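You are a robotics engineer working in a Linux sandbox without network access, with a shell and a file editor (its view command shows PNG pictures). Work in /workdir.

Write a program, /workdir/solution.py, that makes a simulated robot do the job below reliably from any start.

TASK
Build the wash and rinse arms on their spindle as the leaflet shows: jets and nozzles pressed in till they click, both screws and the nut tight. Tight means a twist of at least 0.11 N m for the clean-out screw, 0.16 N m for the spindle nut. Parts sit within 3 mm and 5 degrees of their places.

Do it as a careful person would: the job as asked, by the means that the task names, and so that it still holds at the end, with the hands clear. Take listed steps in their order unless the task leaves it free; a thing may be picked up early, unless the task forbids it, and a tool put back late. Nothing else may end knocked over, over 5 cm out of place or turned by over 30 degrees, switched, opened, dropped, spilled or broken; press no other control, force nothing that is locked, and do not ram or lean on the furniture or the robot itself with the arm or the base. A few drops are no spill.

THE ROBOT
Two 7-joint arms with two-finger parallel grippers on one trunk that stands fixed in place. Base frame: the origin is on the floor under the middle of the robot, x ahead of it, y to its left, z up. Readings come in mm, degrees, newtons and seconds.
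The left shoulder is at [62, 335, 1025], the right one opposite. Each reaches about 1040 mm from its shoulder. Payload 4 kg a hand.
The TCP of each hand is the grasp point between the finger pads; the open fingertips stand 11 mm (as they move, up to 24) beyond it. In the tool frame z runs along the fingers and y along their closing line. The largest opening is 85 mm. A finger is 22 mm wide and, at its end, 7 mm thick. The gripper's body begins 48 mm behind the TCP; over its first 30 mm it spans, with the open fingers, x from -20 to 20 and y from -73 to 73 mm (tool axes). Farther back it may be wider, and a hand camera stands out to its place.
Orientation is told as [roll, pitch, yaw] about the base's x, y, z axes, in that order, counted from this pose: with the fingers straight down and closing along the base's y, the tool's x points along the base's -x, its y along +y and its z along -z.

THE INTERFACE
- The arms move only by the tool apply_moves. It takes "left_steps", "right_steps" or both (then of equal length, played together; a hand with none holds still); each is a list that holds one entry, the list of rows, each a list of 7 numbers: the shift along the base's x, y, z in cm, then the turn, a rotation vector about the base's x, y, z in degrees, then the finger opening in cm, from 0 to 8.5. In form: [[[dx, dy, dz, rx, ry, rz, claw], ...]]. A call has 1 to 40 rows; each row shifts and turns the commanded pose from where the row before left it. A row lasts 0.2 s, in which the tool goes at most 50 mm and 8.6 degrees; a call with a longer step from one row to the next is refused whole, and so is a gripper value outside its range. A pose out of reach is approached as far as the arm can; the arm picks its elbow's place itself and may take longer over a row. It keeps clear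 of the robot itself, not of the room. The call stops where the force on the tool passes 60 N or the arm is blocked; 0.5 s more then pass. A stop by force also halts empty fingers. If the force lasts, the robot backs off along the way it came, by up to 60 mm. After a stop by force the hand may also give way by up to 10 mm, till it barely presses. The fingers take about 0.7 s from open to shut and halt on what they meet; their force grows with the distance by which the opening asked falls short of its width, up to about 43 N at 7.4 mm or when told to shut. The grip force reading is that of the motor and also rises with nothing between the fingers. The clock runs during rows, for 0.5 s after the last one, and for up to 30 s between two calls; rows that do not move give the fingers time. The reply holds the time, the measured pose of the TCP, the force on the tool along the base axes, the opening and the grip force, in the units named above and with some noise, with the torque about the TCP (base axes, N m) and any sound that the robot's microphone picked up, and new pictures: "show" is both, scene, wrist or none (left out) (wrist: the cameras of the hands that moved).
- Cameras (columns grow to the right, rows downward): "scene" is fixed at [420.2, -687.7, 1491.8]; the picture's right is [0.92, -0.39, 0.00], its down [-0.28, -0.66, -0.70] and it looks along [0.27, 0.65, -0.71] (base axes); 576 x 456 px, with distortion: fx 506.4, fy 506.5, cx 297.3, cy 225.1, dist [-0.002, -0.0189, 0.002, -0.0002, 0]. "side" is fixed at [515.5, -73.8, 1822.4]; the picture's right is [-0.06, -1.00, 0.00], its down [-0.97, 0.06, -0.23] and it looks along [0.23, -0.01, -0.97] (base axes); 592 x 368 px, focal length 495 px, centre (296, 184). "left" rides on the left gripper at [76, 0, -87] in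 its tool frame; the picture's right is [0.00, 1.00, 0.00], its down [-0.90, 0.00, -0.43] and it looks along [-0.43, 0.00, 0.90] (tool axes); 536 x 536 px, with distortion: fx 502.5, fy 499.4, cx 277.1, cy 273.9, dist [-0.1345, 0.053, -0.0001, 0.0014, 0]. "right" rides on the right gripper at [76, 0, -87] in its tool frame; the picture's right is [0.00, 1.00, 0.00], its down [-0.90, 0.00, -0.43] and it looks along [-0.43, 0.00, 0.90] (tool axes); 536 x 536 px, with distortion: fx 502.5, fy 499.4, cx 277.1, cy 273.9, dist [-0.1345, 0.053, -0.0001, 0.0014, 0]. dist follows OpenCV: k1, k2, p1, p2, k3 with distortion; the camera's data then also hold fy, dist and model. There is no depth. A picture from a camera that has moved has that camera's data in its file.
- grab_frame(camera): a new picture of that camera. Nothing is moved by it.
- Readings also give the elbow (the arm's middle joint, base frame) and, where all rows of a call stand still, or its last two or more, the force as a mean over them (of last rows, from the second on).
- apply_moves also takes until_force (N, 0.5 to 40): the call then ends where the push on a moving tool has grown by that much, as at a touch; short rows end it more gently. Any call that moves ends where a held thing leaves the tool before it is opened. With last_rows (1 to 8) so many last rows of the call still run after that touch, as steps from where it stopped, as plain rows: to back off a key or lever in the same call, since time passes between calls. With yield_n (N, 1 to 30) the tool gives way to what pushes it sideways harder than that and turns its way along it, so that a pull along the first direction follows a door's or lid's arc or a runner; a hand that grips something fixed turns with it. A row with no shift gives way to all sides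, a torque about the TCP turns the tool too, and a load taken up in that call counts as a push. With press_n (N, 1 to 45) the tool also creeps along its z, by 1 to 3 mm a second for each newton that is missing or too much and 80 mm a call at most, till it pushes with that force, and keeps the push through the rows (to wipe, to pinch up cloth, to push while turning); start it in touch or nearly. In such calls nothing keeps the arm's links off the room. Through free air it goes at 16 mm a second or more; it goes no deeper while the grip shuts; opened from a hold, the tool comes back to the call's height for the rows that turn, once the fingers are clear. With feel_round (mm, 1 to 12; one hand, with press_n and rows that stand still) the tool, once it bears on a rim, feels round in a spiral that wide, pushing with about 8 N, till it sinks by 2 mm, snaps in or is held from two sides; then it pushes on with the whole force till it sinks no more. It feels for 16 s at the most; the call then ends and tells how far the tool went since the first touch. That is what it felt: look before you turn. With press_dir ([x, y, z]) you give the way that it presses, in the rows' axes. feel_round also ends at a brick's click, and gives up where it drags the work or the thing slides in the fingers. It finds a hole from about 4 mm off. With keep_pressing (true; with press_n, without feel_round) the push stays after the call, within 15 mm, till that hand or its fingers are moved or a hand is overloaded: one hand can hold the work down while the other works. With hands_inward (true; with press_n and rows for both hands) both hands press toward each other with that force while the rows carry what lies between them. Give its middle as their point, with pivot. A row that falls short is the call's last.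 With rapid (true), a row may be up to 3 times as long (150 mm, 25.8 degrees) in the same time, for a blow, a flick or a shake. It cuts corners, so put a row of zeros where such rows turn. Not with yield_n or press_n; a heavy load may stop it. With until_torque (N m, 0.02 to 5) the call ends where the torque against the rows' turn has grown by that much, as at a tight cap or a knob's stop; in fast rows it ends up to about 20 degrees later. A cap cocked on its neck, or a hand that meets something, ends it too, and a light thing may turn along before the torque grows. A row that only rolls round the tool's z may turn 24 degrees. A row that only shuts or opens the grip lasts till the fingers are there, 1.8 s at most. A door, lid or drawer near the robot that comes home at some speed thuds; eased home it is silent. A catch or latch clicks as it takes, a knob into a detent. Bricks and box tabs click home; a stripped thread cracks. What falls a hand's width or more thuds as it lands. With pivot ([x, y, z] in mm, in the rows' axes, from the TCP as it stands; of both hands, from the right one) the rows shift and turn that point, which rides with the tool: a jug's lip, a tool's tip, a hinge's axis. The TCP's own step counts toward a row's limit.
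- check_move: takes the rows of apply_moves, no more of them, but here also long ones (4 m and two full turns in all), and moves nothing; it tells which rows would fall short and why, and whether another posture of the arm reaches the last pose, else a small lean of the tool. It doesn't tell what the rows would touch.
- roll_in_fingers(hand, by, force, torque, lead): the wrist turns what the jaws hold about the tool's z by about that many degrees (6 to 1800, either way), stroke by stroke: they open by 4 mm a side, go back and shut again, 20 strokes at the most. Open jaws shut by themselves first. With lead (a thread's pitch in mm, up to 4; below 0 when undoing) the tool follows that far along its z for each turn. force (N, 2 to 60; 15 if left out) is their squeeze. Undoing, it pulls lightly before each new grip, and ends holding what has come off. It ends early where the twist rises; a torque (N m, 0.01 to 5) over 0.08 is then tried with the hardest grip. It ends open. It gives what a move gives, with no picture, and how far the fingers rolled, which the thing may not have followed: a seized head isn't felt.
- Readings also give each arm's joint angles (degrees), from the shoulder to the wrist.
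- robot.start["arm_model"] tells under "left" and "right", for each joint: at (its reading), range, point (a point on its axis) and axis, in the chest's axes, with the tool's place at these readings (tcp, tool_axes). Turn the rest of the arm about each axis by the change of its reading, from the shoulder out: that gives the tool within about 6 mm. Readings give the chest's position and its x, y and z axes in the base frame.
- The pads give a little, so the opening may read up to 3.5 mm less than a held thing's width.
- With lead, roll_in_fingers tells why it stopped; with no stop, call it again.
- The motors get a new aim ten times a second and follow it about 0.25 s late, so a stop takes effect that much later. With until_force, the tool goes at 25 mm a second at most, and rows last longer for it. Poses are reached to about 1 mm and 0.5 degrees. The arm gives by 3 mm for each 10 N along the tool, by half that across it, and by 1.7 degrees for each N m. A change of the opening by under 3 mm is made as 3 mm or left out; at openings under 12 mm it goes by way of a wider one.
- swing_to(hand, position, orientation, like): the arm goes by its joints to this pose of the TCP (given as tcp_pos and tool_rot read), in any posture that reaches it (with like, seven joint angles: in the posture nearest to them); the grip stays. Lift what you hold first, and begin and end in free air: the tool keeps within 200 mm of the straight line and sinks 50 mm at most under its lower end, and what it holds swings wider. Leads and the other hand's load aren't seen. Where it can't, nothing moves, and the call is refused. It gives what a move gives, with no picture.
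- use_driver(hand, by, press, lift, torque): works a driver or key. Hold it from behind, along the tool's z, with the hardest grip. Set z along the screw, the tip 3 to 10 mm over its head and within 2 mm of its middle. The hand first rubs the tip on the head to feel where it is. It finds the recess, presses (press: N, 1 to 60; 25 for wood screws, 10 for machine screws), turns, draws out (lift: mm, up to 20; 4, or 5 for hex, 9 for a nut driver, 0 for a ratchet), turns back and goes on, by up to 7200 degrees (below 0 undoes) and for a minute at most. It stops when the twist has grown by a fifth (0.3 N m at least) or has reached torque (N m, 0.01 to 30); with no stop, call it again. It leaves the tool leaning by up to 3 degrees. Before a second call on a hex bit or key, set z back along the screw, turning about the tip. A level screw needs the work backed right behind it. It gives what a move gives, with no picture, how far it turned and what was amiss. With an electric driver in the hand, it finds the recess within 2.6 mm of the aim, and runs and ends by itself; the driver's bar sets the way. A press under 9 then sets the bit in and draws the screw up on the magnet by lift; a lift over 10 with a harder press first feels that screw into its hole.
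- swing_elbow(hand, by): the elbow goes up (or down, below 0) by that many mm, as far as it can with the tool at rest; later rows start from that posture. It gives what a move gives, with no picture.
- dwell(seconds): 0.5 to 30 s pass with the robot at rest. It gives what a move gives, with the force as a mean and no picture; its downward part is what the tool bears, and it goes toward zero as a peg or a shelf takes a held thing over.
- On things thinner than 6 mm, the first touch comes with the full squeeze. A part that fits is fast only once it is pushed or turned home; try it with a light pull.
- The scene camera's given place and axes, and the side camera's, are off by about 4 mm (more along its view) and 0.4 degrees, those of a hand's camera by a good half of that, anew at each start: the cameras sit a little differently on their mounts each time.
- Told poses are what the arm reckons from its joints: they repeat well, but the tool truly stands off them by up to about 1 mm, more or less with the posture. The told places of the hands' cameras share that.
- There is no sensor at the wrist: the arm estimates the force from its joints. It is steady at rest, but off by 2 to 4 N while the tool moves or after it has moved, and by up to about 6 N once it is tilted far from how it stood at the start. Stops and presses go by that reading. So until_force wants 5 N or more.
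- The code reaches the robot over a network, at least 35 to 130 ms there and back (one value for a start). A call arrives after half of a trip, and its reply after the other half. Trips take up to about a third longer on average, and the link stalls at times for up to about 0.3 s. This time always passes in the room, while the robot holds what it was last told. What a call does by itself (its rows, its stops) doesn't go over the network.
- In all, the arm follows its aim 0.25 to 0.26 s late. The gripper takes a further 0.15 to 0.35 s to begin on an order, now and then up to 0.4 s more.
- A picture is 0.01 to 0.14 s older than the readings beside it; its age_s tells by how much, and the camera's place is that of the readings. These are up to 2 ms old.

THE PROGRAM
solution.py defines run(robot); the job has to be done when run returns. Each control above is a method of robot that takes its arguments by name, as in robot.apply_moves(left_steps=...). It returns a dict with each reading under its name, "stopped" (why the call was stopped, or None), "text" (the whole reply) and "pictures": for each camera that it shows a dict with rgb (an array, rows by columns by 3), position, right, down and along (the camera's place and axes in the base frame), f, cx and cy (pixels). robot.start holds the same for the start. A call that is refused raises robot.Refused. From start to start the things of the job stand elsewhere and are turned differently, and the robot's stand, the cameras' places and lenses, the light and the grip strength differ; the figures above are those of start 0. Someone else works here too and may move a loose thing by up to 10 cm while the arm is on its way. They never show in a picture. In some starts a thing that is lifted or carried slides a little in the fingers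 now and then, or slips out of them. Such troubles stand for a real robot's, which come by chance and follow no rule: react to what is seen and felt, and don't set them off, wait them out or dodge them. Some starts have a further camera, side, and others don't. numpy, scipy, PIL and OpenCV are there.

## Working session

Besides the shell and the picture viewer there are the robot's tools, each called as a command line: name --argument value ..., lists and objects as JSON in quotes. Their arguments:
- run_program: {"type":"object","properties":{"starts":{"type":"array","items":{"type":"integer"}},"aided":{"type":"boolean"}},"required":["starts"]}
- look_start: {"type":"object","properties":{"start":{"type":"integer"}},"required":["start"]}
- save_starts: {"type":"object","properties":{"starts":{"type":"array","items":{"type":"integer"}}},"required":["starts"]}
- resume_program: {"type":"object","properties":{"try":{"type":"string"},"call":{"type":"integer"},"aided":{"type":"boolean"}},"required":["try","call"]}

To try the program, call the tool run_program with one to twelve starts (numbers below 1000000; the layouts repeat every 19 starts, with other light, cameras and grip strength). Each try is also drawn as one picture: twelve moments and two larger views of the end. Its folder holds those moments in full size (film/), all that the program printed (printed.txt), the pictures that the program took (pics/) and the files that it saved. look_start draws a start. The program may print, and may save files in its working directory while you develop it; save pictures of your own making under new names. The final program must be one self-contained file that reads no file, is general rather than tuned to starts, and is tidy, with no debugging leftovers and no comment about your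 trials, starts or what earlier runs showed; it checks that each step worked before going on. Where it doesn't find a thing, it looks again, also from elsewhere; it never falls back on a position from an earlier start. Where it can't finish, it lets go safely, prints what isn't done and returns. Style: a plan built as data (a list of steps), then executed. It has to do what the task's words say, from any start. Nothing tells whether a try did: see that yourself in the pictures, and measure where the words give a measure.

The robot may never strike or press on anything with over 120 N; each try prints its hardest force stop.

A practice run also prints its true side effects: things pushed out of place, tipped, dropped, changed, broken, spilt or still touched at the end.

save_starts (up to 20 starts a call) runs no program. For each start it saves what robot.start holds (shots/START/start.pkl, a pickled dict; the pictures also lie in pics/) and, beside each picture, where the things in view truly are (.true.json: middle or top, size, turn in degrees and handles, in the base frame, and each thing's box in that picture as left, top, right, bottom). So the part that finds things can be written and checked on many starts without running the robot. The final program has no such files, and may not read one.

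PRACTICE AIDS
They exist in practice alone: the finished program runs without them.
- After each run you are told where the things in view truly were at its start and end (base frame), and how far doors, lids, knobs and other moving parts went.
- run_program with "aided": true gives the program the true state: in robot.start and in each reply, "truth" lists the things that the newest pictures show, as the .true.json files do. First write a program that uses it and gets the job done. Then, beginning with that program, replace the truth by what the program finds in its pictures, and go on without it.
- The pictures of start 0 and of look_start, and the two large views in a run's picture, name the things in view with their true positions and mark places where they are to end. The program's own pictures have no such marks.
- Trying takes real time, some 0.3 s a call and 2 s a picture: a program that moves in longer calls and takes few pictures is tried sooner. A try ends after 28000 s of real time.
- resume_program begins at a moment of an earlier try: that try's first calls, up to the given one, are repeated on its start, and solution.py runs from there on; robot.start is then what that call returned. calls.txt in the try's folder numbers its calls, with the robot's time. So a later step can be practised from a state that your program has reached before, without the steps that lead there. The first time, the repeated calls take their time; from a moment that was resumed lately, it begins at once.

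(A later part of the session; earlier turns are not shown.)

run_program --starts '[400,401,402,403,404,405,406,407,408,409,410,411]'

```text
start 400: the program ran to its end; ended at 1763 s after 923 calls; force stops 0; side effects: none; picture: runs/052_start400/film.png
truly, at the start (base frame, mm): spindle stand middle [752.0, -86.0, 820.0], turned -55.0 degrees; thrust washer middle [613.0, 324.0, 752.0], turned -81.0 degrees; bearing bush middle [622.0, 267.0, 765.0], turned -81.0 degrees; wash arm middle [783.0, 237.0, 764.0], turned -81.0 degrees; arm spacer middle [631.0, 213.0, 759.0], turned -81.0 degrees; rinse arm middle [710.0, 226.0, 760.0], turned -81.0 degrees; top washer middle [639.0, 160.0, 752.0], turned -81.0 degrees; clean-out screw middle [790.0, -420.0, 765.0], turned -90.0 degrees; clean-out screw middle [725.0, -420.0, 765.0], turned -90.0 degrees; wash jet middle [790.0, -265.0, 759.0], turned -90.0 degrees; wash jet middle [790.0, -315.0, 759.0], turned -90.0 degrees; wash jet middle [790.0, -365.0, 759.0], turned -90.0 degrees; wash jet middle [725.0, -265.0, 759.0], turned -90.0 degrees; wash jet middle [725.0, -315.0, 759.0], turned -90.0 degrees; wash jet middle [725.0, -365.0, 759.0], turned -90.0 degrees; rinse nozzle middle [660.0, -265.0, 758.0], turned -90.0 degrees
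truly, at the end (base frame, mm): spindle stand middle [752.0, -86.0, 820.0], turned -55.0 degrees; thrust washer middle [752.0, -85.0, 790.0], turned -128.0 degrees; bearing bush middle [752.0, -85.0, 812.0], turned -133.0 degrees; wash arm middle [753.0, -85.0, 811.0], turned 125.0 degrees; arm spacer middle [752.0, -85.0, 840.0], turned -108.0 degrees; rinse arm middle [753.0, -85.0, 863.0], turned 125.0 degrees; top washer middle [753.0, -85.0, 879.0], turned 171.0 degrees; clean-out screw middle [681.0, 19.0, 827.0], turned -155.0 degrees; clean-out screw middle [824.0, -189.0, 827.0], turned 33.0 degrees; wash jet middle [728.0, -49.0, 824.0], turned -143.0 degrees; wash jet middle [809.0, -167.0, 824.0], turned 42.0 degrees; wash jet middle [793.0, -144.0, 824.0], turned 39.0 degrees; wash jet middle [778.0, -121.0, 824.0], turned 38.0 degrees; wash jet middle [712.0, -26.0, 824.0], turned 9.0 degrees; wash jet middle [696.0, -3.0, 824.0], turned -136.0 degrees; rinse nozzle middle [786.0, -133.0, 874.0], turned -68.0 degrees
The arms are built.

start 401: the program ran to its end; ended at 1494 s after 803 calls; force stops 0; side effects: none; picture: runs/052_start401/film.png
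truly, at the start (base frame, mm): spindle stand middle [712.0, -83.0, 820.0], turned -56.0 degrees; thrust washer middle [653.0, 344.0, 752.0], turned -92.0 degrees; bearing bush middle [651.0, 286.0, 765.0], turned -92.0 degrees; wash arm middle [803.0, 226.0, 764.0], turned -92.0 degrees; arm spacer middle [649.0, 232.0, 759.0], turned -92.0 degrees; rinse arm middle [729.0, 229.0, 760.0], turned -92.0 degrees; top washer middle [647.0, 178.0, 752.0], turned -92.0 degrees; clean-out screw middle [790.0, -420.0, 765.0], turned -90.0 degrees; clean-out screw middle [725.0, -420.0, 765.0], turned -90.0 degrees; wash jet middle [790.0, -265.0, 759.0], turned -90.0 degrees; wash jet middle [790.0, -315.0, 759.0], turned -90.0 degrees; wash jet middle [790.0, -365.0, 759.0], turned -90.0 degrees; wash jet middle [725.0, -265.0, 759.0], turned -90.0 degrees; wash jet middle [725.0, -315.0, 759.0], turned -90.0 degrees; wash jet middle [725.0, -365.0, 759.0], turned -90.0 degrees; rinse nozzle middle [660.0, -265.0, 758.0], turned -90.0 degrees
truly, at the end (base frame, mm): spindle stand middle [713.0, -83.0, 820.0], turned -56.0 degrees; thrust washer middle [712.0, -82.0, 790.0], turned -77.0 degrees; bearing bush middle [712.0, -82.0, 812.0], turned -56.0 degrees; wash arm middle [713.0, -82.0, 811.0], turned 123.0 degrees; arm spacer middle [712.0, -83.0, 840.0], turned -132.0 degrees; rinse arm middle [713.0, -83.0, 863.0], turned 123.0 degrees; top washer middle [713.0, -83.0, 879.0], turned 154.0 degrees; clean-out screw middle [644.0, 24.0, 827.0], turned -149.0 degrees; clean-out screw middle [782.0, -187.0, 827.0], turned 20.0 degrees; wash jet middle [768.0, -166.0, 824.0], turned 31.0 degrees; wash jet middle [752.0, -142.0, 824.0], turned 31.0 degrees; wash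 jet middle [689.0, -45.0, 824.0], turned -150.0 degrees; wash jet middle [658.0, 2.0, 824.0], turned -147.0 degrees; wash jet middle [674.0, -22.0, 824.0], turned -148.0 degrees; wash jet middle [737.0, -119.0, 824.0], turned 30.0 degrees; rinse nozzle middle [651.0, 11.0, 874.0], turned 110.0 degrees
The arms are built.

start 402: the program ran to its end; ended at 1501 s after 844 calls; force stops 0; side effects: none; picture: runs/052_start402/film.png
truly, at the start (base frame, mm): spindle stand middle [729.0, -85.0, 820.0], turned -83.0 degrees; thrust washer middle [658.0, 345.0, 752.0], turned -90.0 degrees; bearing bush middle [657.0, 287.0, 765.0], turned -90.0 degrees; wash arm middle [811.0, 232.0, 764.0], turned -90.0 degrees; arm spacer middle [657.0, 233.0, 759.0], turned -90.0 degrees; rinse arm middle [737.0, 233.0, 760.0], turned -90.0 degrees; top washer middle [657.0, 179.0, 752.0], turned -90.0 degrees; clean-out screw middle [790.0, -420.0, 765.0], turned -90.0 degrees; clean-out screw middle [725.0, -420.0, 765.0], turned -90.0 degrees; wash jet middle [790.0, -265.0, 759.0], turned -90.0 degrees; wash jet middle [790.0, -315.0, 759.0], turned -90.0 degrees; wash jet middle [790.0, -365.0, 759.0], turned -90.0 degrees; wash jet middle [725.0, -265.0, 759.0], turned -90.0 degrees; wash jet middle [725.0, -315.0, 759.0], turned -90.0 degrees; wash jet middle [725.0, -365.0, 759.0], turned -90.0 degrees; rinse nozzle middle [660.0, -265.0, 758.0], turned -90.0 degrees
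truly, at the end (base frame, mm): spindle stand middle [729.0, -85.0, 820.0], turned -83.0 degrees; thrust washer middle [729.0, -84.0, 790.0], turned -142.0 degrees; bearing bush middle [729.0, -85.0, 812.0], turned -161.0 degrees; wash arm middle [729.0, -85.0, 811.0], turned -83.0 degrees; arm spacer middle [729.0, -85.0, 840.0], turned -113.0 degrees; rinse arm middle [729.0, -85.0, 863.0], turned -84.0 degrees; top washer middle [729.0, -85.0, 879.0], turned -70.0 degrees; clean-out screw middle [745.0, -210.0, 827.0], turned 6.0 degrees; clean-out screw middle [714.0, 40.0, 827.0], turned -175.0 degrees; wash jet middle [721.0, -13.0, 824.0], turned -169.0 degrees; wash jet middle [717.0, 14.0, 824.0], turned -168.0 degrees; wash jet middle [735.0, -129.0, 824.0], turned 10.0 degrees; wash jet middle [724.0, -41.0, 824.0], turned -169.0 degrees; wash jet middle [738.0, -156.0, 824.0], turned 7.0 degrees; wash jet middle [742.0, -184.0, 824.0], turned 7.0 degrees; rinse nozzle middle [742.0, -196.0, 874.0], turned -100.0 degrees
The arms are built.

start 403: the program ran to its end; ended at 1502 s after 794 calls; force stops 0; side effects: none; picture: runs/052_start403/film.png
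truly, at the start (base frame, mm): spindle stand middle [709.0, -49.0, 820.0], turned -106.0 degrees; thrust washer middle [635.0, 357.0, 752.0], turned -79.0 degrees; bearing bush middle [646.0, 300.0, 765.0], turned -79.0 degrees; wash arm middle [807.0, 276.0, 764.0], turned -79.0 degrees; arm spacer middle [656.0, 247.0, 759.0], turned -79.0 degrees; rinse arm middle [735.0, 262.0, 760.0], turned -79.0 degrees; top washer middle [666.0, 194.0, 752.0], turned -79.0 degrees; clean-out screw middle [790.0, -420.0, 765.0], turned -90.0 degrees; clean-out screw middle [725.0, -420.0, 765.0], turned -90.0 degrees; wash jet middle [790.0, -265.0, 759.0], turned -90.0 degrees; wash jet middle [790.0, -315.0, 759.0], turned -90.0 degrees; wash jet middle [790.0, -365.0, 759.0], turned -90.0 degrees; wash jet middle [725.0, -265.0, 759.0], turned -90.0 degrees; wash jet middle [725.0, -315.0, 759.0], turned -90.0 degrees; wash jet middle [725.0, -365.0, 759.0], turned -90.0 degrees; rinse nozzle middle [660.0, -265.0, 758.0], turned -90.0 degrees
truly, at the end (base frame, mm): spindle stand middle [709.0, -49.0, 820.0], turned -106.0 degrees; thrust washer middle [709.0, -48.0, 790.0], turned -153.0 degrees; bearing bush middle [709.0, -48.0, 812.0], turned -149.0 degrees; wash arm middle [709.0, -49.0, 811.0], turned -107.0 degrees; arm spacer middle [709.0, -49.0, 840.0], turned -113.0 degrees; rinse arm middle [709.0, -49.0, 863.0], turned 74.0 degrees; top washer middle [709.0, -49.0, 879.0], turned 120.0 degrees; clean-out screw middle [672.0, -169.0, 827.0], turned -14.0 degrees; clean-out screw middle [746.0, 72.0, 827.0], turned 162.0 degrees; wash jet middle [696.0, -91.0, 824.0], turned -14.0 degrees; wash jet middle [730.0, 20.0, 824.0], turned 167.0 degrees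; wash jet middle [739.0, 47.0, 824.0], turned 168.0 degrees; wash jet middle [722.0, -7.0, 824.0], turned 167.0 degrees; wash jet middle [688.0, -117.0, 824.0], turned -10.0 degrees; wash jet middle [680.0, -144.0, 824.0], turned -10.0 degrees; rinse nozzle middle [740.0, 58.0, 874.0], turned 61.0 degrees
The arms are built.

start 404: the program ran to its end; ended at 1513 s after 808 calls; force stops 0; side effects: none; picture: runs/052_start404/film.png
truly, at the start (base frame, mm): spindle stand middle [727.0, -63.0, 820.0], turned -77.0 degrees; thrust washer middle [676.0, 336.0, 752.0], turned -96.0 degrees; bearing bush middle [670.0, 279.0, 765.0], turned -96.0 degrees; wash arm middle [818.0, 209.0, 764.0], turned -96.0 degrees; arm spacer middle [665.0, 225.0, 759.0], turned -96.0 degrees; rinse arm middle [745.0, 217.0, 760.0], turned -96.0 degrees; top washer middle [659.0, 171.0, 752.0], turned -96.0 degrees; clean-out screw middle [790.0, -420.0, 765.0], turned -90.0 degrees; clean-out screw middle [725.0, -420.0, 765.0], turned -90.0 degrees; wash jet middle [790.0, -265.0, 759.0], turned -90.0 degrees; wash jet middle [790.0, -315.0, 759.0], turned -90.0 degrees; wash jet middle [790.0, -365.0, 759.0], turned -90.0 degrees; wash jet middle [725.0, -265.0, 759.0], turned -90.0 degrees; wash jet middle [725.0, -315.0, 759.0], turned -90.0 degrees; wash jet middle [725.0, -365.0, 759.0], turned -90.0 degrees; rinse nozzle middle [660.0, -265.0, 758.0], turned -90.0 degrees
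truly, at the end (base frame, mm): spindle stand middle [727.0, -63.0, 820.0], turned -77.0 degrees; thrust washer middle [728.0, -63.0, 790.0], turned -90.0 degrees; bearing bush middle [728.0, -63.0, 812.0], turned -78.0 degrees; wash arm middle [728.0, -63.0, 811.0], turned -76.0 degrees; arm spacer middle [728.0, -63.0, 840.0], turned -131.0 degrees; rinse arm middle [728.0, -63.0, 863.0], turned -76.0 degrees; top washer middle [728.0, -63.0, 879.0], turned -48.0 degrees; clean-out screw middle [758.0, -186.0, 827.0], turned 12.0 degrees; clean-out screw middle [699.0, 59.0, 827.0], turned -169.0 degrees; wash jet middle [705.0, 34.0, 824.0], turned -170.0 degrees; wash jet middle [711.0, 7.0, 824.0], turned -169.0 degrees; wash jet middle [739.0, -106.0, 824.0], turned 12.0 degrees; wash jet middle [718.0, -21.0, 824.0], turned -150.0 degrees; wash jet middle [745.0, -133.0, 824.0], turned 10.0 degrees; wash jet middle [752.0, -161.0, 824.0], turned 10.0 degrees; rinse nozzle middle [755.0, -172.0, 874.0], turned -91.0 degrees
The arms are built.

start 405: the program ran to its end; ended at 1464 s after 808 calls; force stops 0; side effects: none; picture: runs/052_start405/film.png
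truly, at the start (base frame, mm): spindle stand middle [707.0, -62.0, 820.0], turned -64.0 degrees; thrust washer middle [651.0, 373.0, 752.0], turned -83.0 degrees; bearing bush middle [658.0, 315.0, 765.0], turned -83.0 degrees; wash arm middle [818.0, 281.0, 764.0], turned -83.0 degrees; arm spacer middle [665.0, 262.0, 759.0], turned -83.0 degrees; rinse arm middle [744.0, 271.0, 760.0], turned -83.0 degrees; top washer middle [671.0, 208.0, 752.0], turned -83.0 degrees; clean-out screw middle [790.0, -420.0, 765.0], turned -90.0 degrees; clean-out screw middle [725.0, -420.0, 765.0], turned -90.0 degrees; wash jet middle [790.0, -265.0, 759.0], turned -90.0 degrees; wash jet middle [790.0, -315.0, 759.0], turned -90.0 degrees; wash jet middle [790.0, -365.0, 759.0], turned -90.0 degrees; wash jet middle [725.0, -265.0, 759.0], turned -90.0 degrees; wash jet middle [725.0, -315.0, 759.0], turned -90.0 degrees; wash jet middle [725.0, -365.0, 759.0], turned -90.0 degrees; rinse nozzle middle [660.0, -265.0, 758.0], turned -90.0 degrees
truly, at the end (base frame, mm): spindle stand middle [707.0, -62.0, 820.0], turned -64.0 degrees; thrust washer middle [707.0, -61.0, 790.0], turned -73.0 degrees; bearing bush middle [707.0, -61.0, 812.0], turned -59.0 degrees; wash arm middle [708.0, -61.0, 811.0], turned 115.0 degrees; arm spacer middle [707.0, -62.0, 840.0], turned -118.0 degrees; rinse arm middle [708.0, -62.0, 863.0], turned 115.0 degrees; top washer middle [707.0, -62.0, 879.0], turned 156.0 degrees; clean-out screw middle [654.0, 53.0, 827.0], turned -157.0 degrees; clean-out screw middle [761.0, -175.0, 827.0], turned 23.0 degrees; wash jet middle [750.0, -152.0, 824.0], turned 22.0 degrees; wash jet middle [738.0, -126.0, 824.0], turned 23.0 degrees; wash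 jet middle [689.0, -21.0, 824.0], turned -158.0 degrees; wash jet middle [726.0, -101.0, 824.0], turned 23.0 degrees; wash jet middle [677.0, 4.0, 824.0], turned -157.0 degrees; wash jet middle [665.0, 29.0, 824.0], turned -156.0 degrees; rinse nozzle middle [732.0, -114.0, 874.0], turned -74.0 degrees
The arms are built.

start 406: the program ran to its end; ended at 190 s after 130 calls; force stops 0; side effects: none; picture: runs/052_start406/film.png
truly, at the start (base frame, mm): spindle stand middle [724.0, -69.0, 820.0], turned -81.0 degrees; thrust washer middle [651.0, 385.0, 752.0], turned -102.0 degrees; bearing bush middle [639.0, 329.0, 765.0], turned -102.0 degrees; wash arm middle [778.0, 243.0, 764.0], turned -102.0 degrees; arm spacer middle [627.0, 276.0, 759.0], turned -102.0 degrees; rinse arm middle [705.0, 259.0, 760.0], turned -102.0 degrees; top washer middle [615.0, 223.0, 752.0], turned -102.0 degrees; clean-out screw middle [790.0, -420.0, 765.0], turned -90.0 degrees; clean-out screw middle [725.0, -420.0, 765.0], turned -90.0 degrees; wash jet middle [790.0, -265.0, 759.0], turned -90.0 degrees; wash jet middle [790.0, -315.0, 759.0], turned -90.0 degrees; wash jet middle [790.0, -365.0, 759.0], turned -90.0 degrees; wash jet middle [725.0, -265.0, 759.0], turned -90.0 degrees; wash jet middle [725.0, -315.0, 759.0], turned -90.0 degrees; wash jet middle [725.0, -365.0, 759.0], turned -90.0 degrees; rinse nozzle middle [660.0, -265.0, 758.0], turned -90.0 degrees
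truly, at the end (base frame, mm): spindle stand middle [724.0, -69.0, 820.0], turned -81.0 degrees; thrust washer middle [725.0, -69.0, 790.0], turned -135.0 degrees; bearing bush middle [724.0, -69.0, 812.0], turned -134.0 degrees; wash arm middle [735.0, 247.0, 770.0], turned -98.0 degrees; arm spacer middle [626.0, 276.0, 759.0], turned -102.0 degrees; rinse arm middle [703.0, 259.0, 760.0], turned -102.0 degrees; top washer middle [615.0, 223.0, 752.0], turned -102.0 degrees; clean-out screw middle [790.0, -420.0, 765.0], turned -90.0 degrees; clean-out screw middle [725.0, -420.0, 765.0], turned -90.0 degrees; wash jet middle [790.0, -265.0, 759.0], turned -90.0 degrees; wash jet middle [790.0, -315.0, 759.0], turned -90.0 degrees; wash jet middle [790.0, -365.0, 759.0], turned -90.0 degrees; wash jet middle [725.0, -265.0, 759.0], turned -90.0 degrees; wash jet middle [725.0, -315.0, 759.0], turned -90.0 degrees; wash jet middle [725.0, -365.0, 759.0], turned -90.0 degrees; rinse nozzle middle [660.0, -265.0, 758.0], turned -90.0 degrees
Stopped, because the wash arm is not on its mat. Not done:
- slide the wash arm down the spindle
- see the wash arm on its seat
- turn a clean-out screw tight into the wash arm
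- see where the wash arm points
- turn a clean-out screw tight into the wash arm
- see where the wash arm points
- press a wash jet into the wash arm till it clicks
- press a wash jet into the wash arm till it clicks
- press a wash jet into the wash arm till it clicks
- press a wash jet into the wash arm till it clicks
- press a wash jet into the wash arm till it clicks
- press a wash jet into the wash arm till it clicks
- slide the arm spacer down the spindle
- see the arm spacer on its seat
- slide the rinse arm down the spindle
- see the rinse arm on its seat
- press a rinse nozzle into the rinse arm till it clicks
- press a rinse nozzle into the rinse arm till it clicks
- let go of the rinse arm
- press a rinse nozzle into the rinse arm till it clicks
- press a rinse nozzle into the rinse arm till it clicks
- let go of the rinse arm
- swing the rinse arm clear of the mat
- slide the top washer down the spindle
- see the top washer on its seat
- set the spindle nut on
- turn the spindle nut tight
- line up the arms
- take the hands clear

start 407: the program ran to its end; ended at 1461 s after 758 calls; force stops 0; side effects: none; picture: runs/052_start407/film.png
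truly, at the start (base frame, mm): spindle stand middle [735.0, -54.0, 820.0], turned -77.0 degrees; thrust washer middle [643.0, 348.0, 752.0], turned -94.0 degrees; bearing bush middle [639.0, 290.0, 765.0], turned -94.0 degrees; wash arm middle [788.0, 225.0, 764.0], turned -94.0 degrees; arm spacer middle [635.0, 237.0, 759.0], turned -94.0 degrees; rinse arm middle [714.0, 230.0, 760.0], turned -94.0 degrees; top washer middle [631.0, 183.0, 752.0], turned -94.0 degrees; clean-out screw middle [790.0, -420.0, 765.0], turned -90.0 degrees; clean-out screw middle [725.0, -420.0, 765.0], turned -90.0 degrees; wash jet middle [790.0, -265.0, 759.0], turned -90.0 degrees; wash jet middle [790.0, -315.0, 759.0], turned -90.0 degrees; wash jet middle [790.0, -365.0, 759.0], turned -90.0 degrees; wash jet middle [725.0, -265.0, 759.0], turned -90.0 degrees; wash jet middle [725.0, -315.0, 759.0], turned -90.0 degrees; wash jet middle [725.0, -365.0, 759.0], turned -90.0 degrees; rinse nozzle middle [660.0, -265.0, 758.0], turned -90.0 degrees
truly, at the end (base frame, mm): spindle stand middle [735.0, -54.0, 820.0], turned -77.0 degrees; thrust washer middle [735.0, -54.0, 790.0], turned -82.0 degrees; bearing bush middle [735.0, -54.0, 812.0], turned -68.0 degrees; wash arm middle [736.0, -54.0, 811.0], turned -77.0 degrees; arm spacer middle [735.0, -54.0, 840.0], turned -127.0 degrees; rinse arm middle [735.0, -54.0, 863.0], turned 104.0 degrees; top washer middle [735.0, -54.0, 879.0], turned 135.0 degrees; clean-out screw middle [764.0, -177.0, 827.0], turned 10.0 degrees; clean-out screw middle [707.0, 68.0, 827.0], turned -169.0 degrees; wash jet middle [746.0, -97.0, 824.0], turned 10.0 degrees; wash jet middle [713.0, 43.0, 824.0], turned -164.0 degrees; wash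 jet middle [719.0, 16.0, 824.0], turned -168.0 degrees; wash jet middle [726.0, -12.0, 824.0], turned -169.0 degrees; wash jet middle [752.0, -124.0, 824.0], turned 13.0 degrees; wash jet middle [758.0, -152.0, 824.0], turned 12.0 degrees; rinse nozzle middle [709.0, 54.0, 874.0], turned 91.0 degrees
The arms are built.

start 408: the program ran to its end; ended at 1581 s after 839 calls; force stops 0; side effects: none; picture: runs/052_start408/film.png
truly, at the start (base frame, mm): spindle stand middle [769.0, -76.0, 820.0], turned -104.0 degrees; thrust washer middle [597.0, 336.0, 752.0], turned -73.0 degrees; bearing bush middle [614.0, 281.0, 765.0], turned -73.0 degrees; wash arm middle [778.0, 274.0, 764.0], turned -73.0 degrees; arm spacer middle [630.0, 229.0, 759.0], turned -73.0 degrees; rinse arm middle [707.0, 253.0, 760.0], turned -73.0 degrees; top washer middle [646.0, 177.0, 752.0], turned -73.0 degrees; clean-out screw middle [790.0, -420.0, 765.0], turned -90.0 degrees; clean-out screw middle [725.0, -420.0, 765.0], turned -90.0 degrees; wash jet middle [790.0, -265.0, 759.0], turned -90.0 degrees; wash jet middle [790.0, -315.0, 759.0], turned -90.0 degrees; wash jet middle [790.0, -365.0, 759.0], turned -90.0 degrees; wash jet middle [725.0, -265.0, 759.0], turned -90.0 degrees; wash jet middle [725.0, -315.0, 759.0], turned -90.0 degrees; wash jet middle [725.0, -365.0, 759.0], turned -90.0 degrees; rinse nozzle middle [660.0, -265.0, 758.0], turned -90.0 degrees
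truly, at the end (base frame, mm): spindle stand middle [769.0, -76.0, 820.0], turned -104.0 degrees; bearing bush middle [769.0, -76.0, 812.0], turned -24.0 degrees; wash arm middle [769.0, -76.0, 811.0], turned -104.0 degrees; arm spacer middle [768.0, -76.0, 840.0], turned -95.0 degrees; rinse arm middle [769.0, -76.0, 863.0], turned -104.0 degrees; top washer middle [769.0, -76.0, 879.0], turned -50.0 degrees; clean-out screw middle [739.0, -198.0, 827.0], turned -16.0 degrees; clean-out screw middle [799.0, 47.0, 827.0], turned 164.0 degrees; wash jet middle [759.0, -119.0, 824.0], turned -17.0 degrees; wash jet middle [786.0, -6.0, 824.0], turned 163.0 degrees; wash jet middle [792.0, 21.0, 824.0], turned 162.0 degrees; wash jet middle [779.0, -33.0, 824.0], turned 163.0 degrees; wash jet middle [752.0, -146.0, 824.0], turned -16.0 degrees; wash jet middle [745.0, -173.0, 824.0], turned -16.0 degrees; rinse nozzle middle [783.0, -20.0, 875.0], turned 62.0 degrees; rinse nozzle middle [796.0, 33.0, 874.0], turned 59.0 degrees
The arms are built.

start 409: the program ran to its end; ended at 1479 s after 983 calls; force stops 0; side effects: none; picture: runs/052_start409/film.png
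truly, at the start (base frame, mm): spindle stand middle [717.0, -100.0, 820.0], turned -79.0 degrees; thrust washer middle [713.0, 376.0, 752.0], turned -113.0 degrees; bearing bush middle [690.0, 322.0, 765.0], turned -113.0 degrees; wash arm middle [810.0, 212.0, 764.0], turned -113.0 degrees; arm spacer middle [669.0, 273.0, 759.0], turned -113.0 degrees; rinse arm middle [742.0, 241.0, 760.0], turned -113.0 degrees; top washer middle [647.0, 223.0, 752.0], turned -113.0 degrees; clean-out screw middle [790.0, -420.0, 765.0], turned -90.0 degrees; clean-out screw middle [725.0, -420.0, 765.0], turned -90.0 degrees; wash jet middle [790.0, -265.0, 759.0], turned -90.0 degrees; wash jet middle [790.0, -315.0, 759.0], turned -90.0 degrees; wash jet middle [790.0, -365.0, 759.0], turned -90.0 degrees; wash jet middle [725.0, -265.0, 759.0], turned -90.0 degrees; wash jet middle [725.0, -315.0, 759.0], turned -90.0 degrees; wash jet middle [725.0, -365.0, 759.0], turned -90.0 degrees; rinse nozzle middle [660.0, -265.0, 758.0], turned -90.0 degrees
truly, at the end (base frame, mm): spindle stand middle [717.0, -100.0, 820.0], turned -79.0 degrees; thrust washer middle [718.0, -100.0, 790.0], turned -165.0 degrees; bearing bush middle [717.0, -100.0, 812.0], turned -177.0 degrees; wash arm middle [718.0, -100.0, 811.0], turned 78.0 degrees; arm spacer middle [717.0, -100.0, 840.0], turned -149.0 degrees; rinse arm middle [718.0, -100.0, 863.0], turned 79.0 degrees; top washer middle [718.0, -100.0, 879.0], turned -89.0 degrees; clean-out screw middle [691.0, -223.0, 827.0], turned -13.0 degrees; clean-out screw middle [744.0, 23.0, 827.0], turned 165.0 degrees; wash jet middle [739.0, -3.0, 824.0], turned 171.0 degrees; wash jet middle [733.0, -30.0, 824.0], turned 171.0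 degrees; wash jet middle [708.0, -143.0, 824.0], turned -9.0 degrees; wash jet middle [727.0, -57.0, 824.0], turned 172.0 degrees; wash jet middle [702.0, -171.0, 824.0], turned -12.0 degrees; wash jet middle [696.0, -198.0, 824.0], turned -22.0 degrees; rinse nozzle middle [696.0, -210.0, 875.0], turned -118.0 degrees
Stopped, because the spindle nut is not to be found. Not done:
- set the spindle nut on
- turn the spindle nut tight
- line up the arms
- take the hands clear

start 410: the program ran to its end; ended at 245 s after 160 calls; force stops 0; side effects: none; picture: runs/052_start410/film.png
truly, at the start (base frame, mm): spindle stand middle [742.0, -118.0, 820.0], turned -85.0 degrees; thrust washer middle [599.0, 332.0, 752.0], turned -73.0 degrees; bearing bush middle [616.0, 277.0, 765.0], turned -73.0 degrees; wash arm middle [779.0, 270.0, 764.0], turned -73.0 degrees; arm spacer middle [631.0, 225.0, 759.0], turned -73.0 degrees; rinse arm middle [708.0, 248.0, 760.0], turned -73.0 degrees; top washer middle [647.0, 173.0, 752.0], turned -73.0 degrees; clean-out screw middle [790.0, -420.0, 765.0], turned -90.0 degrees; clean-out screw middle [725.0, -420.0, 765.0], turned -90.0 degrees; wash jet middle [790.0, -265.0, 759.0], turned -90.0 degrees; wash jet middle [790.0, -315.0, 759.0], turned -90.0 degrees; wash jet middle [790.0, -365.0, 759.0], turned -90.0 degrees; wash jet middle [725.0, -265.0, 759.0], turned -90.0 degrees; wash jet middle [725.0, -315.0, 759.0], turned -90.0 degrees; wash jet middle [725.0, -365.0, 759.0], turned -90.0 degrees; rinse nozzle middle [660.0, -265.0, 758.0], turned -90.0 degrees
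truly, at the end (base frame, mm): spindle stand middle [742.0, -118.0, 820.0], turned -85.0 degrees; thrust washer middle [742.0, -118.0, 790.0], turned -106.0 degrees; bearing bush middle [742.0, -118.0, 812.0], turned -99.0 degrees; wash arm middle [743.0, -118.0, 811.0], turned 21.0 degrees; arm spacer middle [631.0, 225.0, 759.0], turned -73.0 degrees; rinse arm middle [708.0, 248.0, 760.0], turned -73.0 degrees; top washer middle [647.0, 173.0, 752.0], turned -73.0 degrees; clean-out screw middle [790.0, -420.0, 765.0], turned -90.0 degrees; clean-out screw middle [649.0, -153.0, 833.0], turned -75.0 degrees; wash jet middle [790.0, -265.0, 759.0], turned -90.0 degrees; wash jet middle [790.0, -315.0, 759.0], turned -90.0 degrees; wash jet middle [790.0, -365.0, 759.0], turned -90.0 degrees; wash jet middle [725.0, -265.0, 759.0], turned -90.0 degrees; wash jet middle [725.0, -315.0, 759.0], turned -90.0 degrees; wash jet middle [725.0, -365.0, 759.0], turned -90.0 degrees; rinse nozzle middle [660.0, -265.0, 758.0], turned -90.0 degrees
Stopped, because the clean-out screw does not get tight. Not done:
- turn a clean-out screw tight into the wash arm
- see where the wash arm points
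- turn a clean-out screw tight into the wash arm
- see where the wash arm points
- press a wash jet into the wash arm till it clicks
- press a wash jet into the wash arm till it clicks
- press a wash jet into the wash arm till it clicks
- press a wash jet into the wash arm till it clicks
- press a wash jet into the wash arm till it clicks
- press a wash jet into the wash arm till it clicks
- slide the arm spacer down the spindle
- see the arm spacer on its seat
- slide the rinse arm down the spindle
- see the rinse arm on its seat
- press a rinse nozzle into the rinse arm till it clicks
- press a rinse nozzle into the rinse arm till it clicks
- let go of the rinse arm
- press a rinse nozzle into the rinse arm till it clicks
- press a rinse nozzle into the rinse arm till it clicks
- let go of the rinse arm
- swing the rinse arm clear of the mat
- slide the top washer down the spindle
- see the top washer on its seat
- set the spindle nut on
- turn the spindle nut tight
- line up the arms
- take the hands clear

start 411: the program ran to its end; ended at 1467 s after 784 calls; force stops 0; side effects: none; picture: runs/052_start411/film.png
truly, at the start (base frame, mm): spindle stand middle [715.0, -54.0, 820.0], turned -117.0 degrees; thrust washer middle [658.0, 340.0, 752.0], turned -86.0 degrees; bearing bush middle [662.0, 282.0, 765.0], turned -86.0 degrees; wash arm middle [820.0, 240.0, 764.0], turned -86.0 degrees; arm spacer middle [666.0, 228.0, 759.0], turned -86.0 degrees; rinse arm middle [746.0, 234.0, 760.0], turned -86.0 degrees; top washer middle [671.0, 174.0, 752.0], turned -86.0 degrees; clean-out screw middle [790.0, -420.0, 765.0], turned -90.0 degrees; clean-out screw middle [725.0, -420.0, 765.0], turned -90.0 degrees; wash jet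 middle [790.0, -265.0, 759.0], turned -90.0 degrees; wash jet middle [790.0, -315.0, 759.0], turned -90.0 degrees; wash jet middle [790.0, -365.0, 759.0], turned -90.0 degrees; wash jet middle [725.0, -265.0, 759.0], turned -90.0 degrees; wash jet middle [725.0, -315.0, 759.0], turned -90.0 degrees; wash jet middle [725.0, -365.0, 759.0], turned -90.0 degrees; rinse nozzle middle [660.0, -265.0, 758.0], turned -90.0 degrees
truly, at the end (base frame, mm): spindle stand middle [715.0, -54.0, 820.0], turned -117.0 degrees; thrust washer middle [715.0, -54.0, 790.0], turned -71.0 degrees; bearing bush middle [715.0, -54.0, 812.0], turned -62.0 degrees; wash arm middle [715.0, -55.0, 811.0], turned -117.0 degrees; arm spacer middle [715.0, -54.0, 840.0], turned -120.0 degrees; rinse arm middle [715.0, -55.0, 863.0], turned 63.0 degrees; top washer middle [715.0, -54.0, 879.0], turned 101.0 degrees; clean-out screw middle [657.0, -167.0, 827.0], turned -31.0 degrees; clean-out screw middle [773.0, 57.0, 827.0], turned 150.0 degrees; wash jet middle [695.0, -94.0, 824.0], turned -30.0 degrees; wash jet middle [748.0, 9.0, 824.0], turned 150.0 degrees; wash jet middle [761.0, 34.0, 824.0], turned 149.0 degrees; wash jet middle [735.0, -16.0, 824.0], turned 149.0 degrees; wash jet middle [682.0, -119.0, 824.0], turned -28.0 degrees; wash jet middle [669.0, -143.0, 824.0], turned -31.0 degrees; rinse nozzle middle [688.0, -106.0, 875.0], turned -128.0 degrees
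The arms are built.
```

```bash
cd /workdir && ls runs/052_start406 runs/052_start406/pics | head -60; tail -45 runs/052_start406/calls.txt | paste - - -; cat runs/052_start406/printed.txt | head -3
```

```text
runs/052_start406:
calls.txt
film
film.png
pics
printed.txt
solution.py

runs/052_start406/pics:
000_left.json
000_left.png
000_right.json
000_right.png
000_scene.json
000_scene.png
000_side.json
000_side.png
005_right.json
005_right.png
008_right.json
008_right.png
013_left.json
013_left.png
016_left.json
016_left.png
020_right.json
020_right.png
023_left.json
023_left.png
027_left.json
027_left.png
034_left.json
034_left.png
039_left.json
039_left.png
049_left.json
049_left.png
052_left.json
052_left.png
056_left.json
056_left.png
063_left.json
063_left.png
067_left.json
067_left.png
079_left.json
079_left.png
082_left.json
082_left.png
086_left.json
086_left.png
093_left.json
093_left.png
098_left.json
098_left.png
101_left.json
101_left.png
105_left.json
105_left.png
108_left.json
86 124.8 s apply_moves	87 125.6 s apply_moves	88 125.7 s grab_frame
89 129.4 s apply_moves	90 130.2 s apply_moves	91 130.3 s grab_frame
92 134.1 s apply_moves	93 134.9 s apply_moves	94 135.0 s grab_frame
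95 138.6 s apply_moves	96 139.4 s apply_moves	97 139.5 s grab_frame
98 143.1 s apply_moves	99 143.9 s apply_moves	100 144.0 s grab_frame
101 147.9 s apply_moves	102 148.7 s apply_moves	103 148.8 s grab_frame
104 152.4 s apply_moves	105 153.2 s apply_moves	106 153.3 s grab_frame
107 157.0 s apply_moves	108 157.8 s apply_moves	109 157.9 s grab_frame
110 161.4 s apply_moves	111 162.2 s apply_moves	112 162.3 s grab_frame
113 166.2 s apply_moves	114 167.0 s apply_moves	115 167.1 s grab_frame
116 170.7 s apply_moves	117 171.5 s apply_moves	118 171.6 s grab_frame
119 175.2 s apply_moves	120 176.0 s apply_moves	121 176.1 s grab_frame
122 180.0 s apply_moves	123 180.8 s apply_moves	124 180.9 s grab_frame
125 184.1 s apply_moves	126 185.5 s apply_moves	127 186.5 s apply_moves
128 187.3 s apply_moves	129 188.7 s apply_moves	130 190.1 s apply_moves
Stopped, because the wash arm is not on its mat. Not done:
- slide the wash arm down the spindle
- see the wash arm on its seat
```

View /workdir/runs/052_start406/film.png

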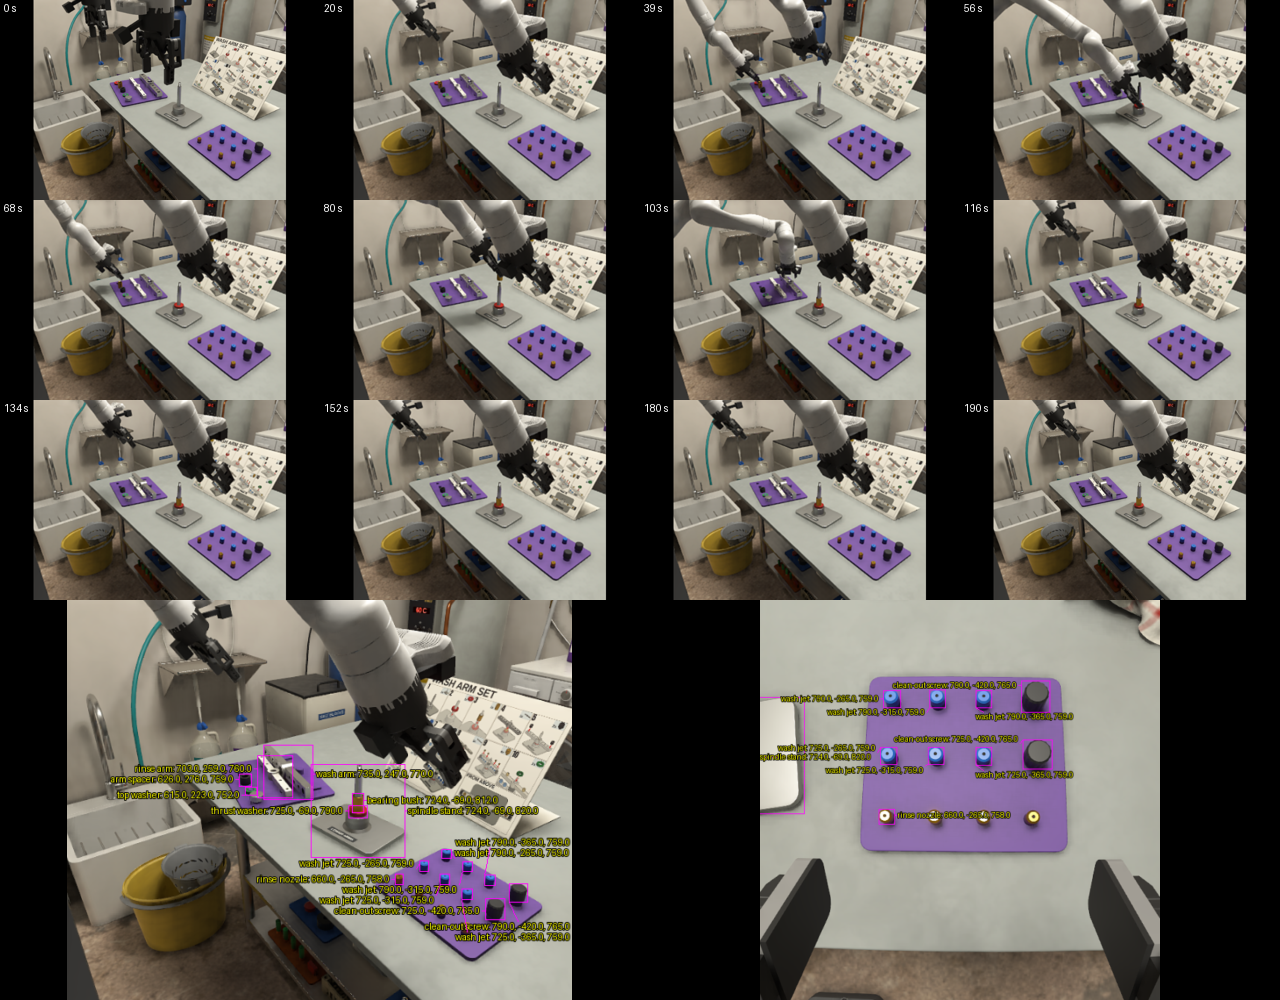

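```bash
cd /workdir && sed -n 60,86p runs/052_start406/calls.txt | paste - - -; cat > mos.py <<'E'
import sys,cv2,numpy as np,glob
run=sys.argv[1]; ims=[]
for n in sys.argv[2:]:
    f=sorted(glob.glob(f'runs/{run}/pics/{int(n):03d}_*.png'))[0]; im=cv2.imread(f); cv2.putText(im,n,(5,20),0,0.7,(0,0,255),2); ims.append(im)
while len(ims)%3: ims.append(ims[0]*0)
cv2.imwrite('v/m.png',np.vstack([np.hstack(ims[i:i+3]) for i in range(0,len(ims),3)]))
E
ls runs/052_start406/pics/*.png | xargs -n1 basename | tr '\n' ' '; python mos.py 052_start406 82 86 93 98 101 105
```

```text
60 83.2 s apply_moves	61 88.5 s apply_moves	62 89.7 s apply_moves
63 91.7 s apply_moves	64 93.3 s apply_moves	65 94.2 s apply_moves
66 94.3 s grab_frame	67 96.6 s apply_moves	68 97.4 s apply_moves
69 97.5 s grab_frame	70 103.2 s apply_moves	71 104.0 s apply_moves
72 104.1 s grab_frame	73 105.1 s apply_moves	74 106.7 s apply_moves
75 108.6 s apply_moves	76 110.4 s apply_moves	77 111.2 s apply_moves
78 111.3 s grab_frame	79 113.5 s apply_moves	80 115.5 s apply_moves
81 116.2 s apply_moves	82 116.3 s grab_frame	83 120.2 s apply_moves
84 121.0 s apply_moves	85 121.1 s grab_frame	86 124.8 s apply_moves
000_left.png 000_right.png 000_scene.png 000_side.png 005_right.png 008_right.png 013_left.png 016_left.png 020_right.png 023_left.png 027_left.png 034_left.png 039_left.png 049_left.png 052_left.png 056_left.png 063_left.png 067_left.png 079_left.png 082_left.png 086_left.png 093_left.png 098_left.png 101_left.png 105_left.png 108_left.png 112_left.png 115_left.png 119_left.png 122_left.png 126_left.png 129_left.png 133_left.png 136_left.png 140_left.png 143_left.png 147_left.png 
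```

View /workdir/v/m.png

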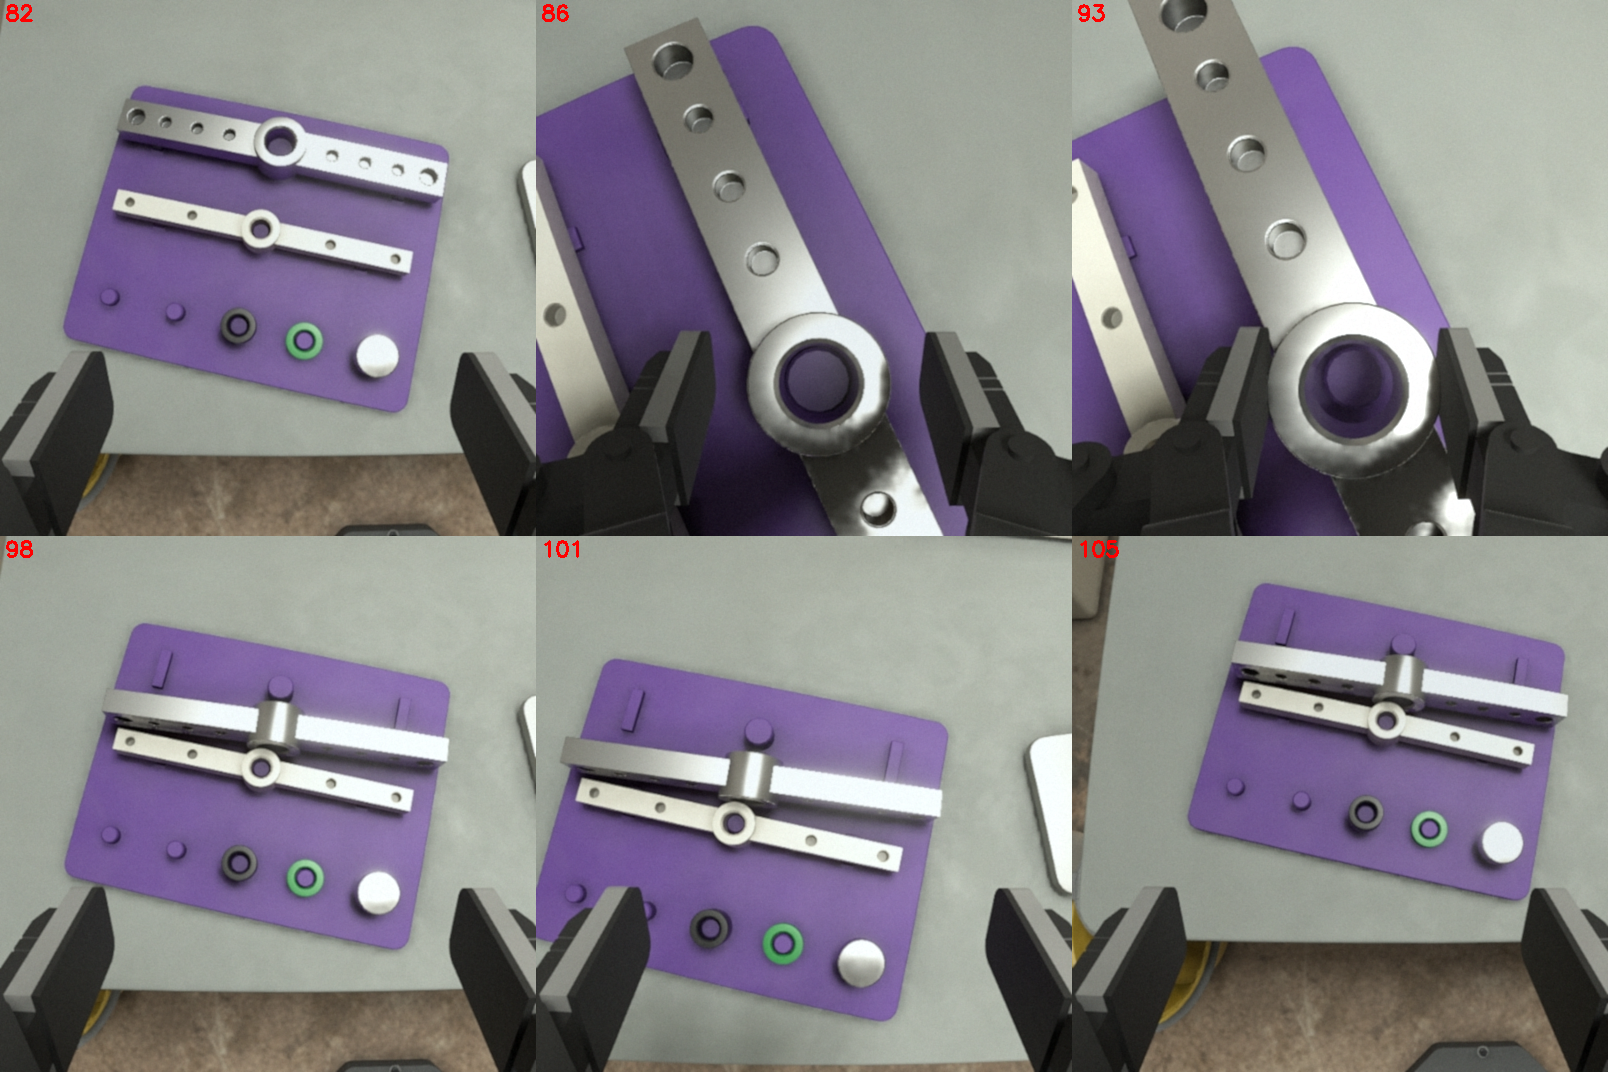

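View /workdir/runs/052_start409/film.png

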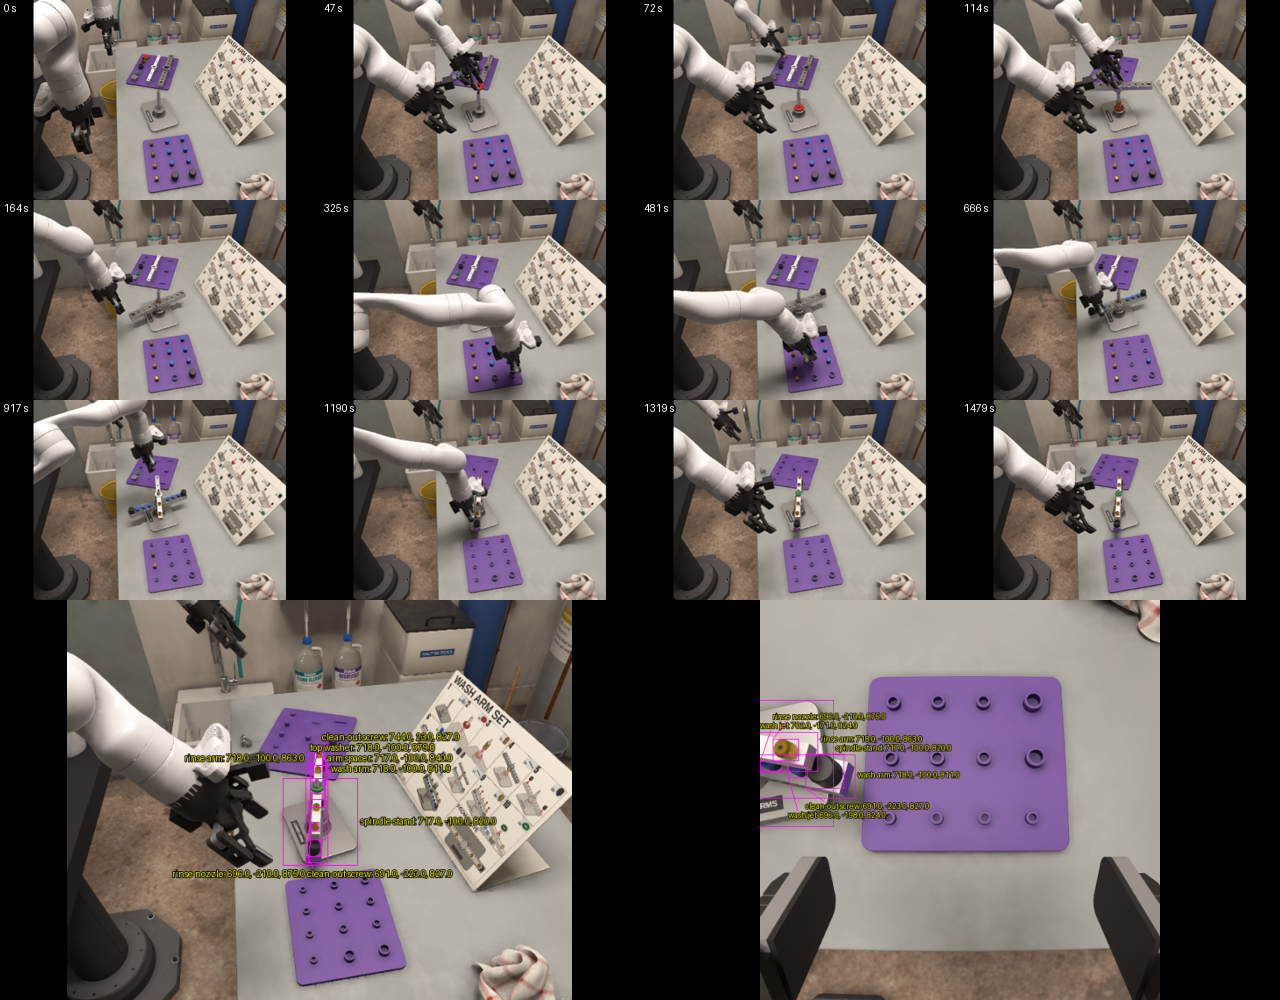

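```bash
cd /workdir && ls runs/052_start409/pics/*.png | xargs -n1 basename | sort -n | tail -130 | tr '\n' ' ' | sed 's/_left.png/l/g; s/_right.png/r/g'; echo; tail -50 runs/052_start410/calls.txt | paste - - -;  ls runs/052_start410/pics/*.png | xargs -n1 basename | sort -n | tail -8
```

```text
321r 337r 340r 346r 349r 370r 378r 381r 384r 390r 393r 407l 411l 417l 421l 430l 433l 436l 443l 446l 454l 462r 467l 470l 475r 478r 484r 487r 506r 509r 515r 518r 534r 540r 564r 572r 576l 579l 584r 587r 594r 597r 617r 620r 626r 630r 648r 655r 678r 681l 684l 690l 694l 702l 705l 709l 715l 720l 723l 726l 729l 732l 735l 743r 751r 753l 818l 821l 824l 828l 831l 834l 837l 840l 843l 846l 849l 853l 856l 859l 862l 865l 868l 871l 889l 892l 895l 898l 902l 905l 908l 911l 914l 917l 920l 923l 926l 930l 933l 936l 939l 942l 945l 948l 951l 954l 957l 960l 964l 967l 971l 974l 977l 980l 983l 986l 989l 992l 995l 998l 1002l 1005l 1008l 1011l 1014l 1017l 1020l 1023l 1026l 1030l 
111 165.2 s apply_moves	112 167.0 s apply_moves	113 167.8 s apply_moves
114 168.0 s grab_frame	115 170.8 s apply_moves	116 171.6 s apply_moves
117 171.7 s grab_frame	118 173.1 s apply_moves	119 174.4 s apply_moves
120 175.2 s apply_moves	121 176.0 s apply_moves	122 178.8 s apply_moves
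123 181.4 s apply_moves	124 182.2 s apply_moves	125 183.3 s apply_moves
126 184.0 s apply_moves	127 186.7 s roll_in_fingers	128 188.1 s apply_moves
129 188.8 s apply_moves	130 190.2 s apply_moves	131 193.4 s apply_moves
132 196.1 s roll_in_fingers	133 197.4 s apply_moves	134 198.2 s apply_moves
135 199.6 s apply_moves	136 203.2 s apply_moves	137 205.9 s roll_in_fingers
138 207.3 s apply_moves	139 208.1 s apply_moves	140 209.4 s apply_moves
141 213.0 s apply_moves	142 215.7 s roll_in_fingers	143 217.1 s apply_moves
144 217.8 s apply_moves	145 219.2 s apply_moves	146 222.6 s apply_moves
147 225.3 s roll_in_fingers	148 226.6 s apply_moves	149 227.4 s apply_moves
150 228.8 s apply_moves	151 232.2 s apply_moves	152 234.8 s roll_in_fingers
153 236.2 s apply_moves	154 237.0 s apply_moves	155 238.2 s apply_moves
156 239.6 s apply_moves	157 241.7 s apply_moves	158 242.5 s apply_moves
159 243.9 s apply_moves	160 244.8 s apply_moves	
092_left.png
097_left.png
112_left.png
123_right.png
126_right.png
130_right.png
136_right.png
140_right.png
```

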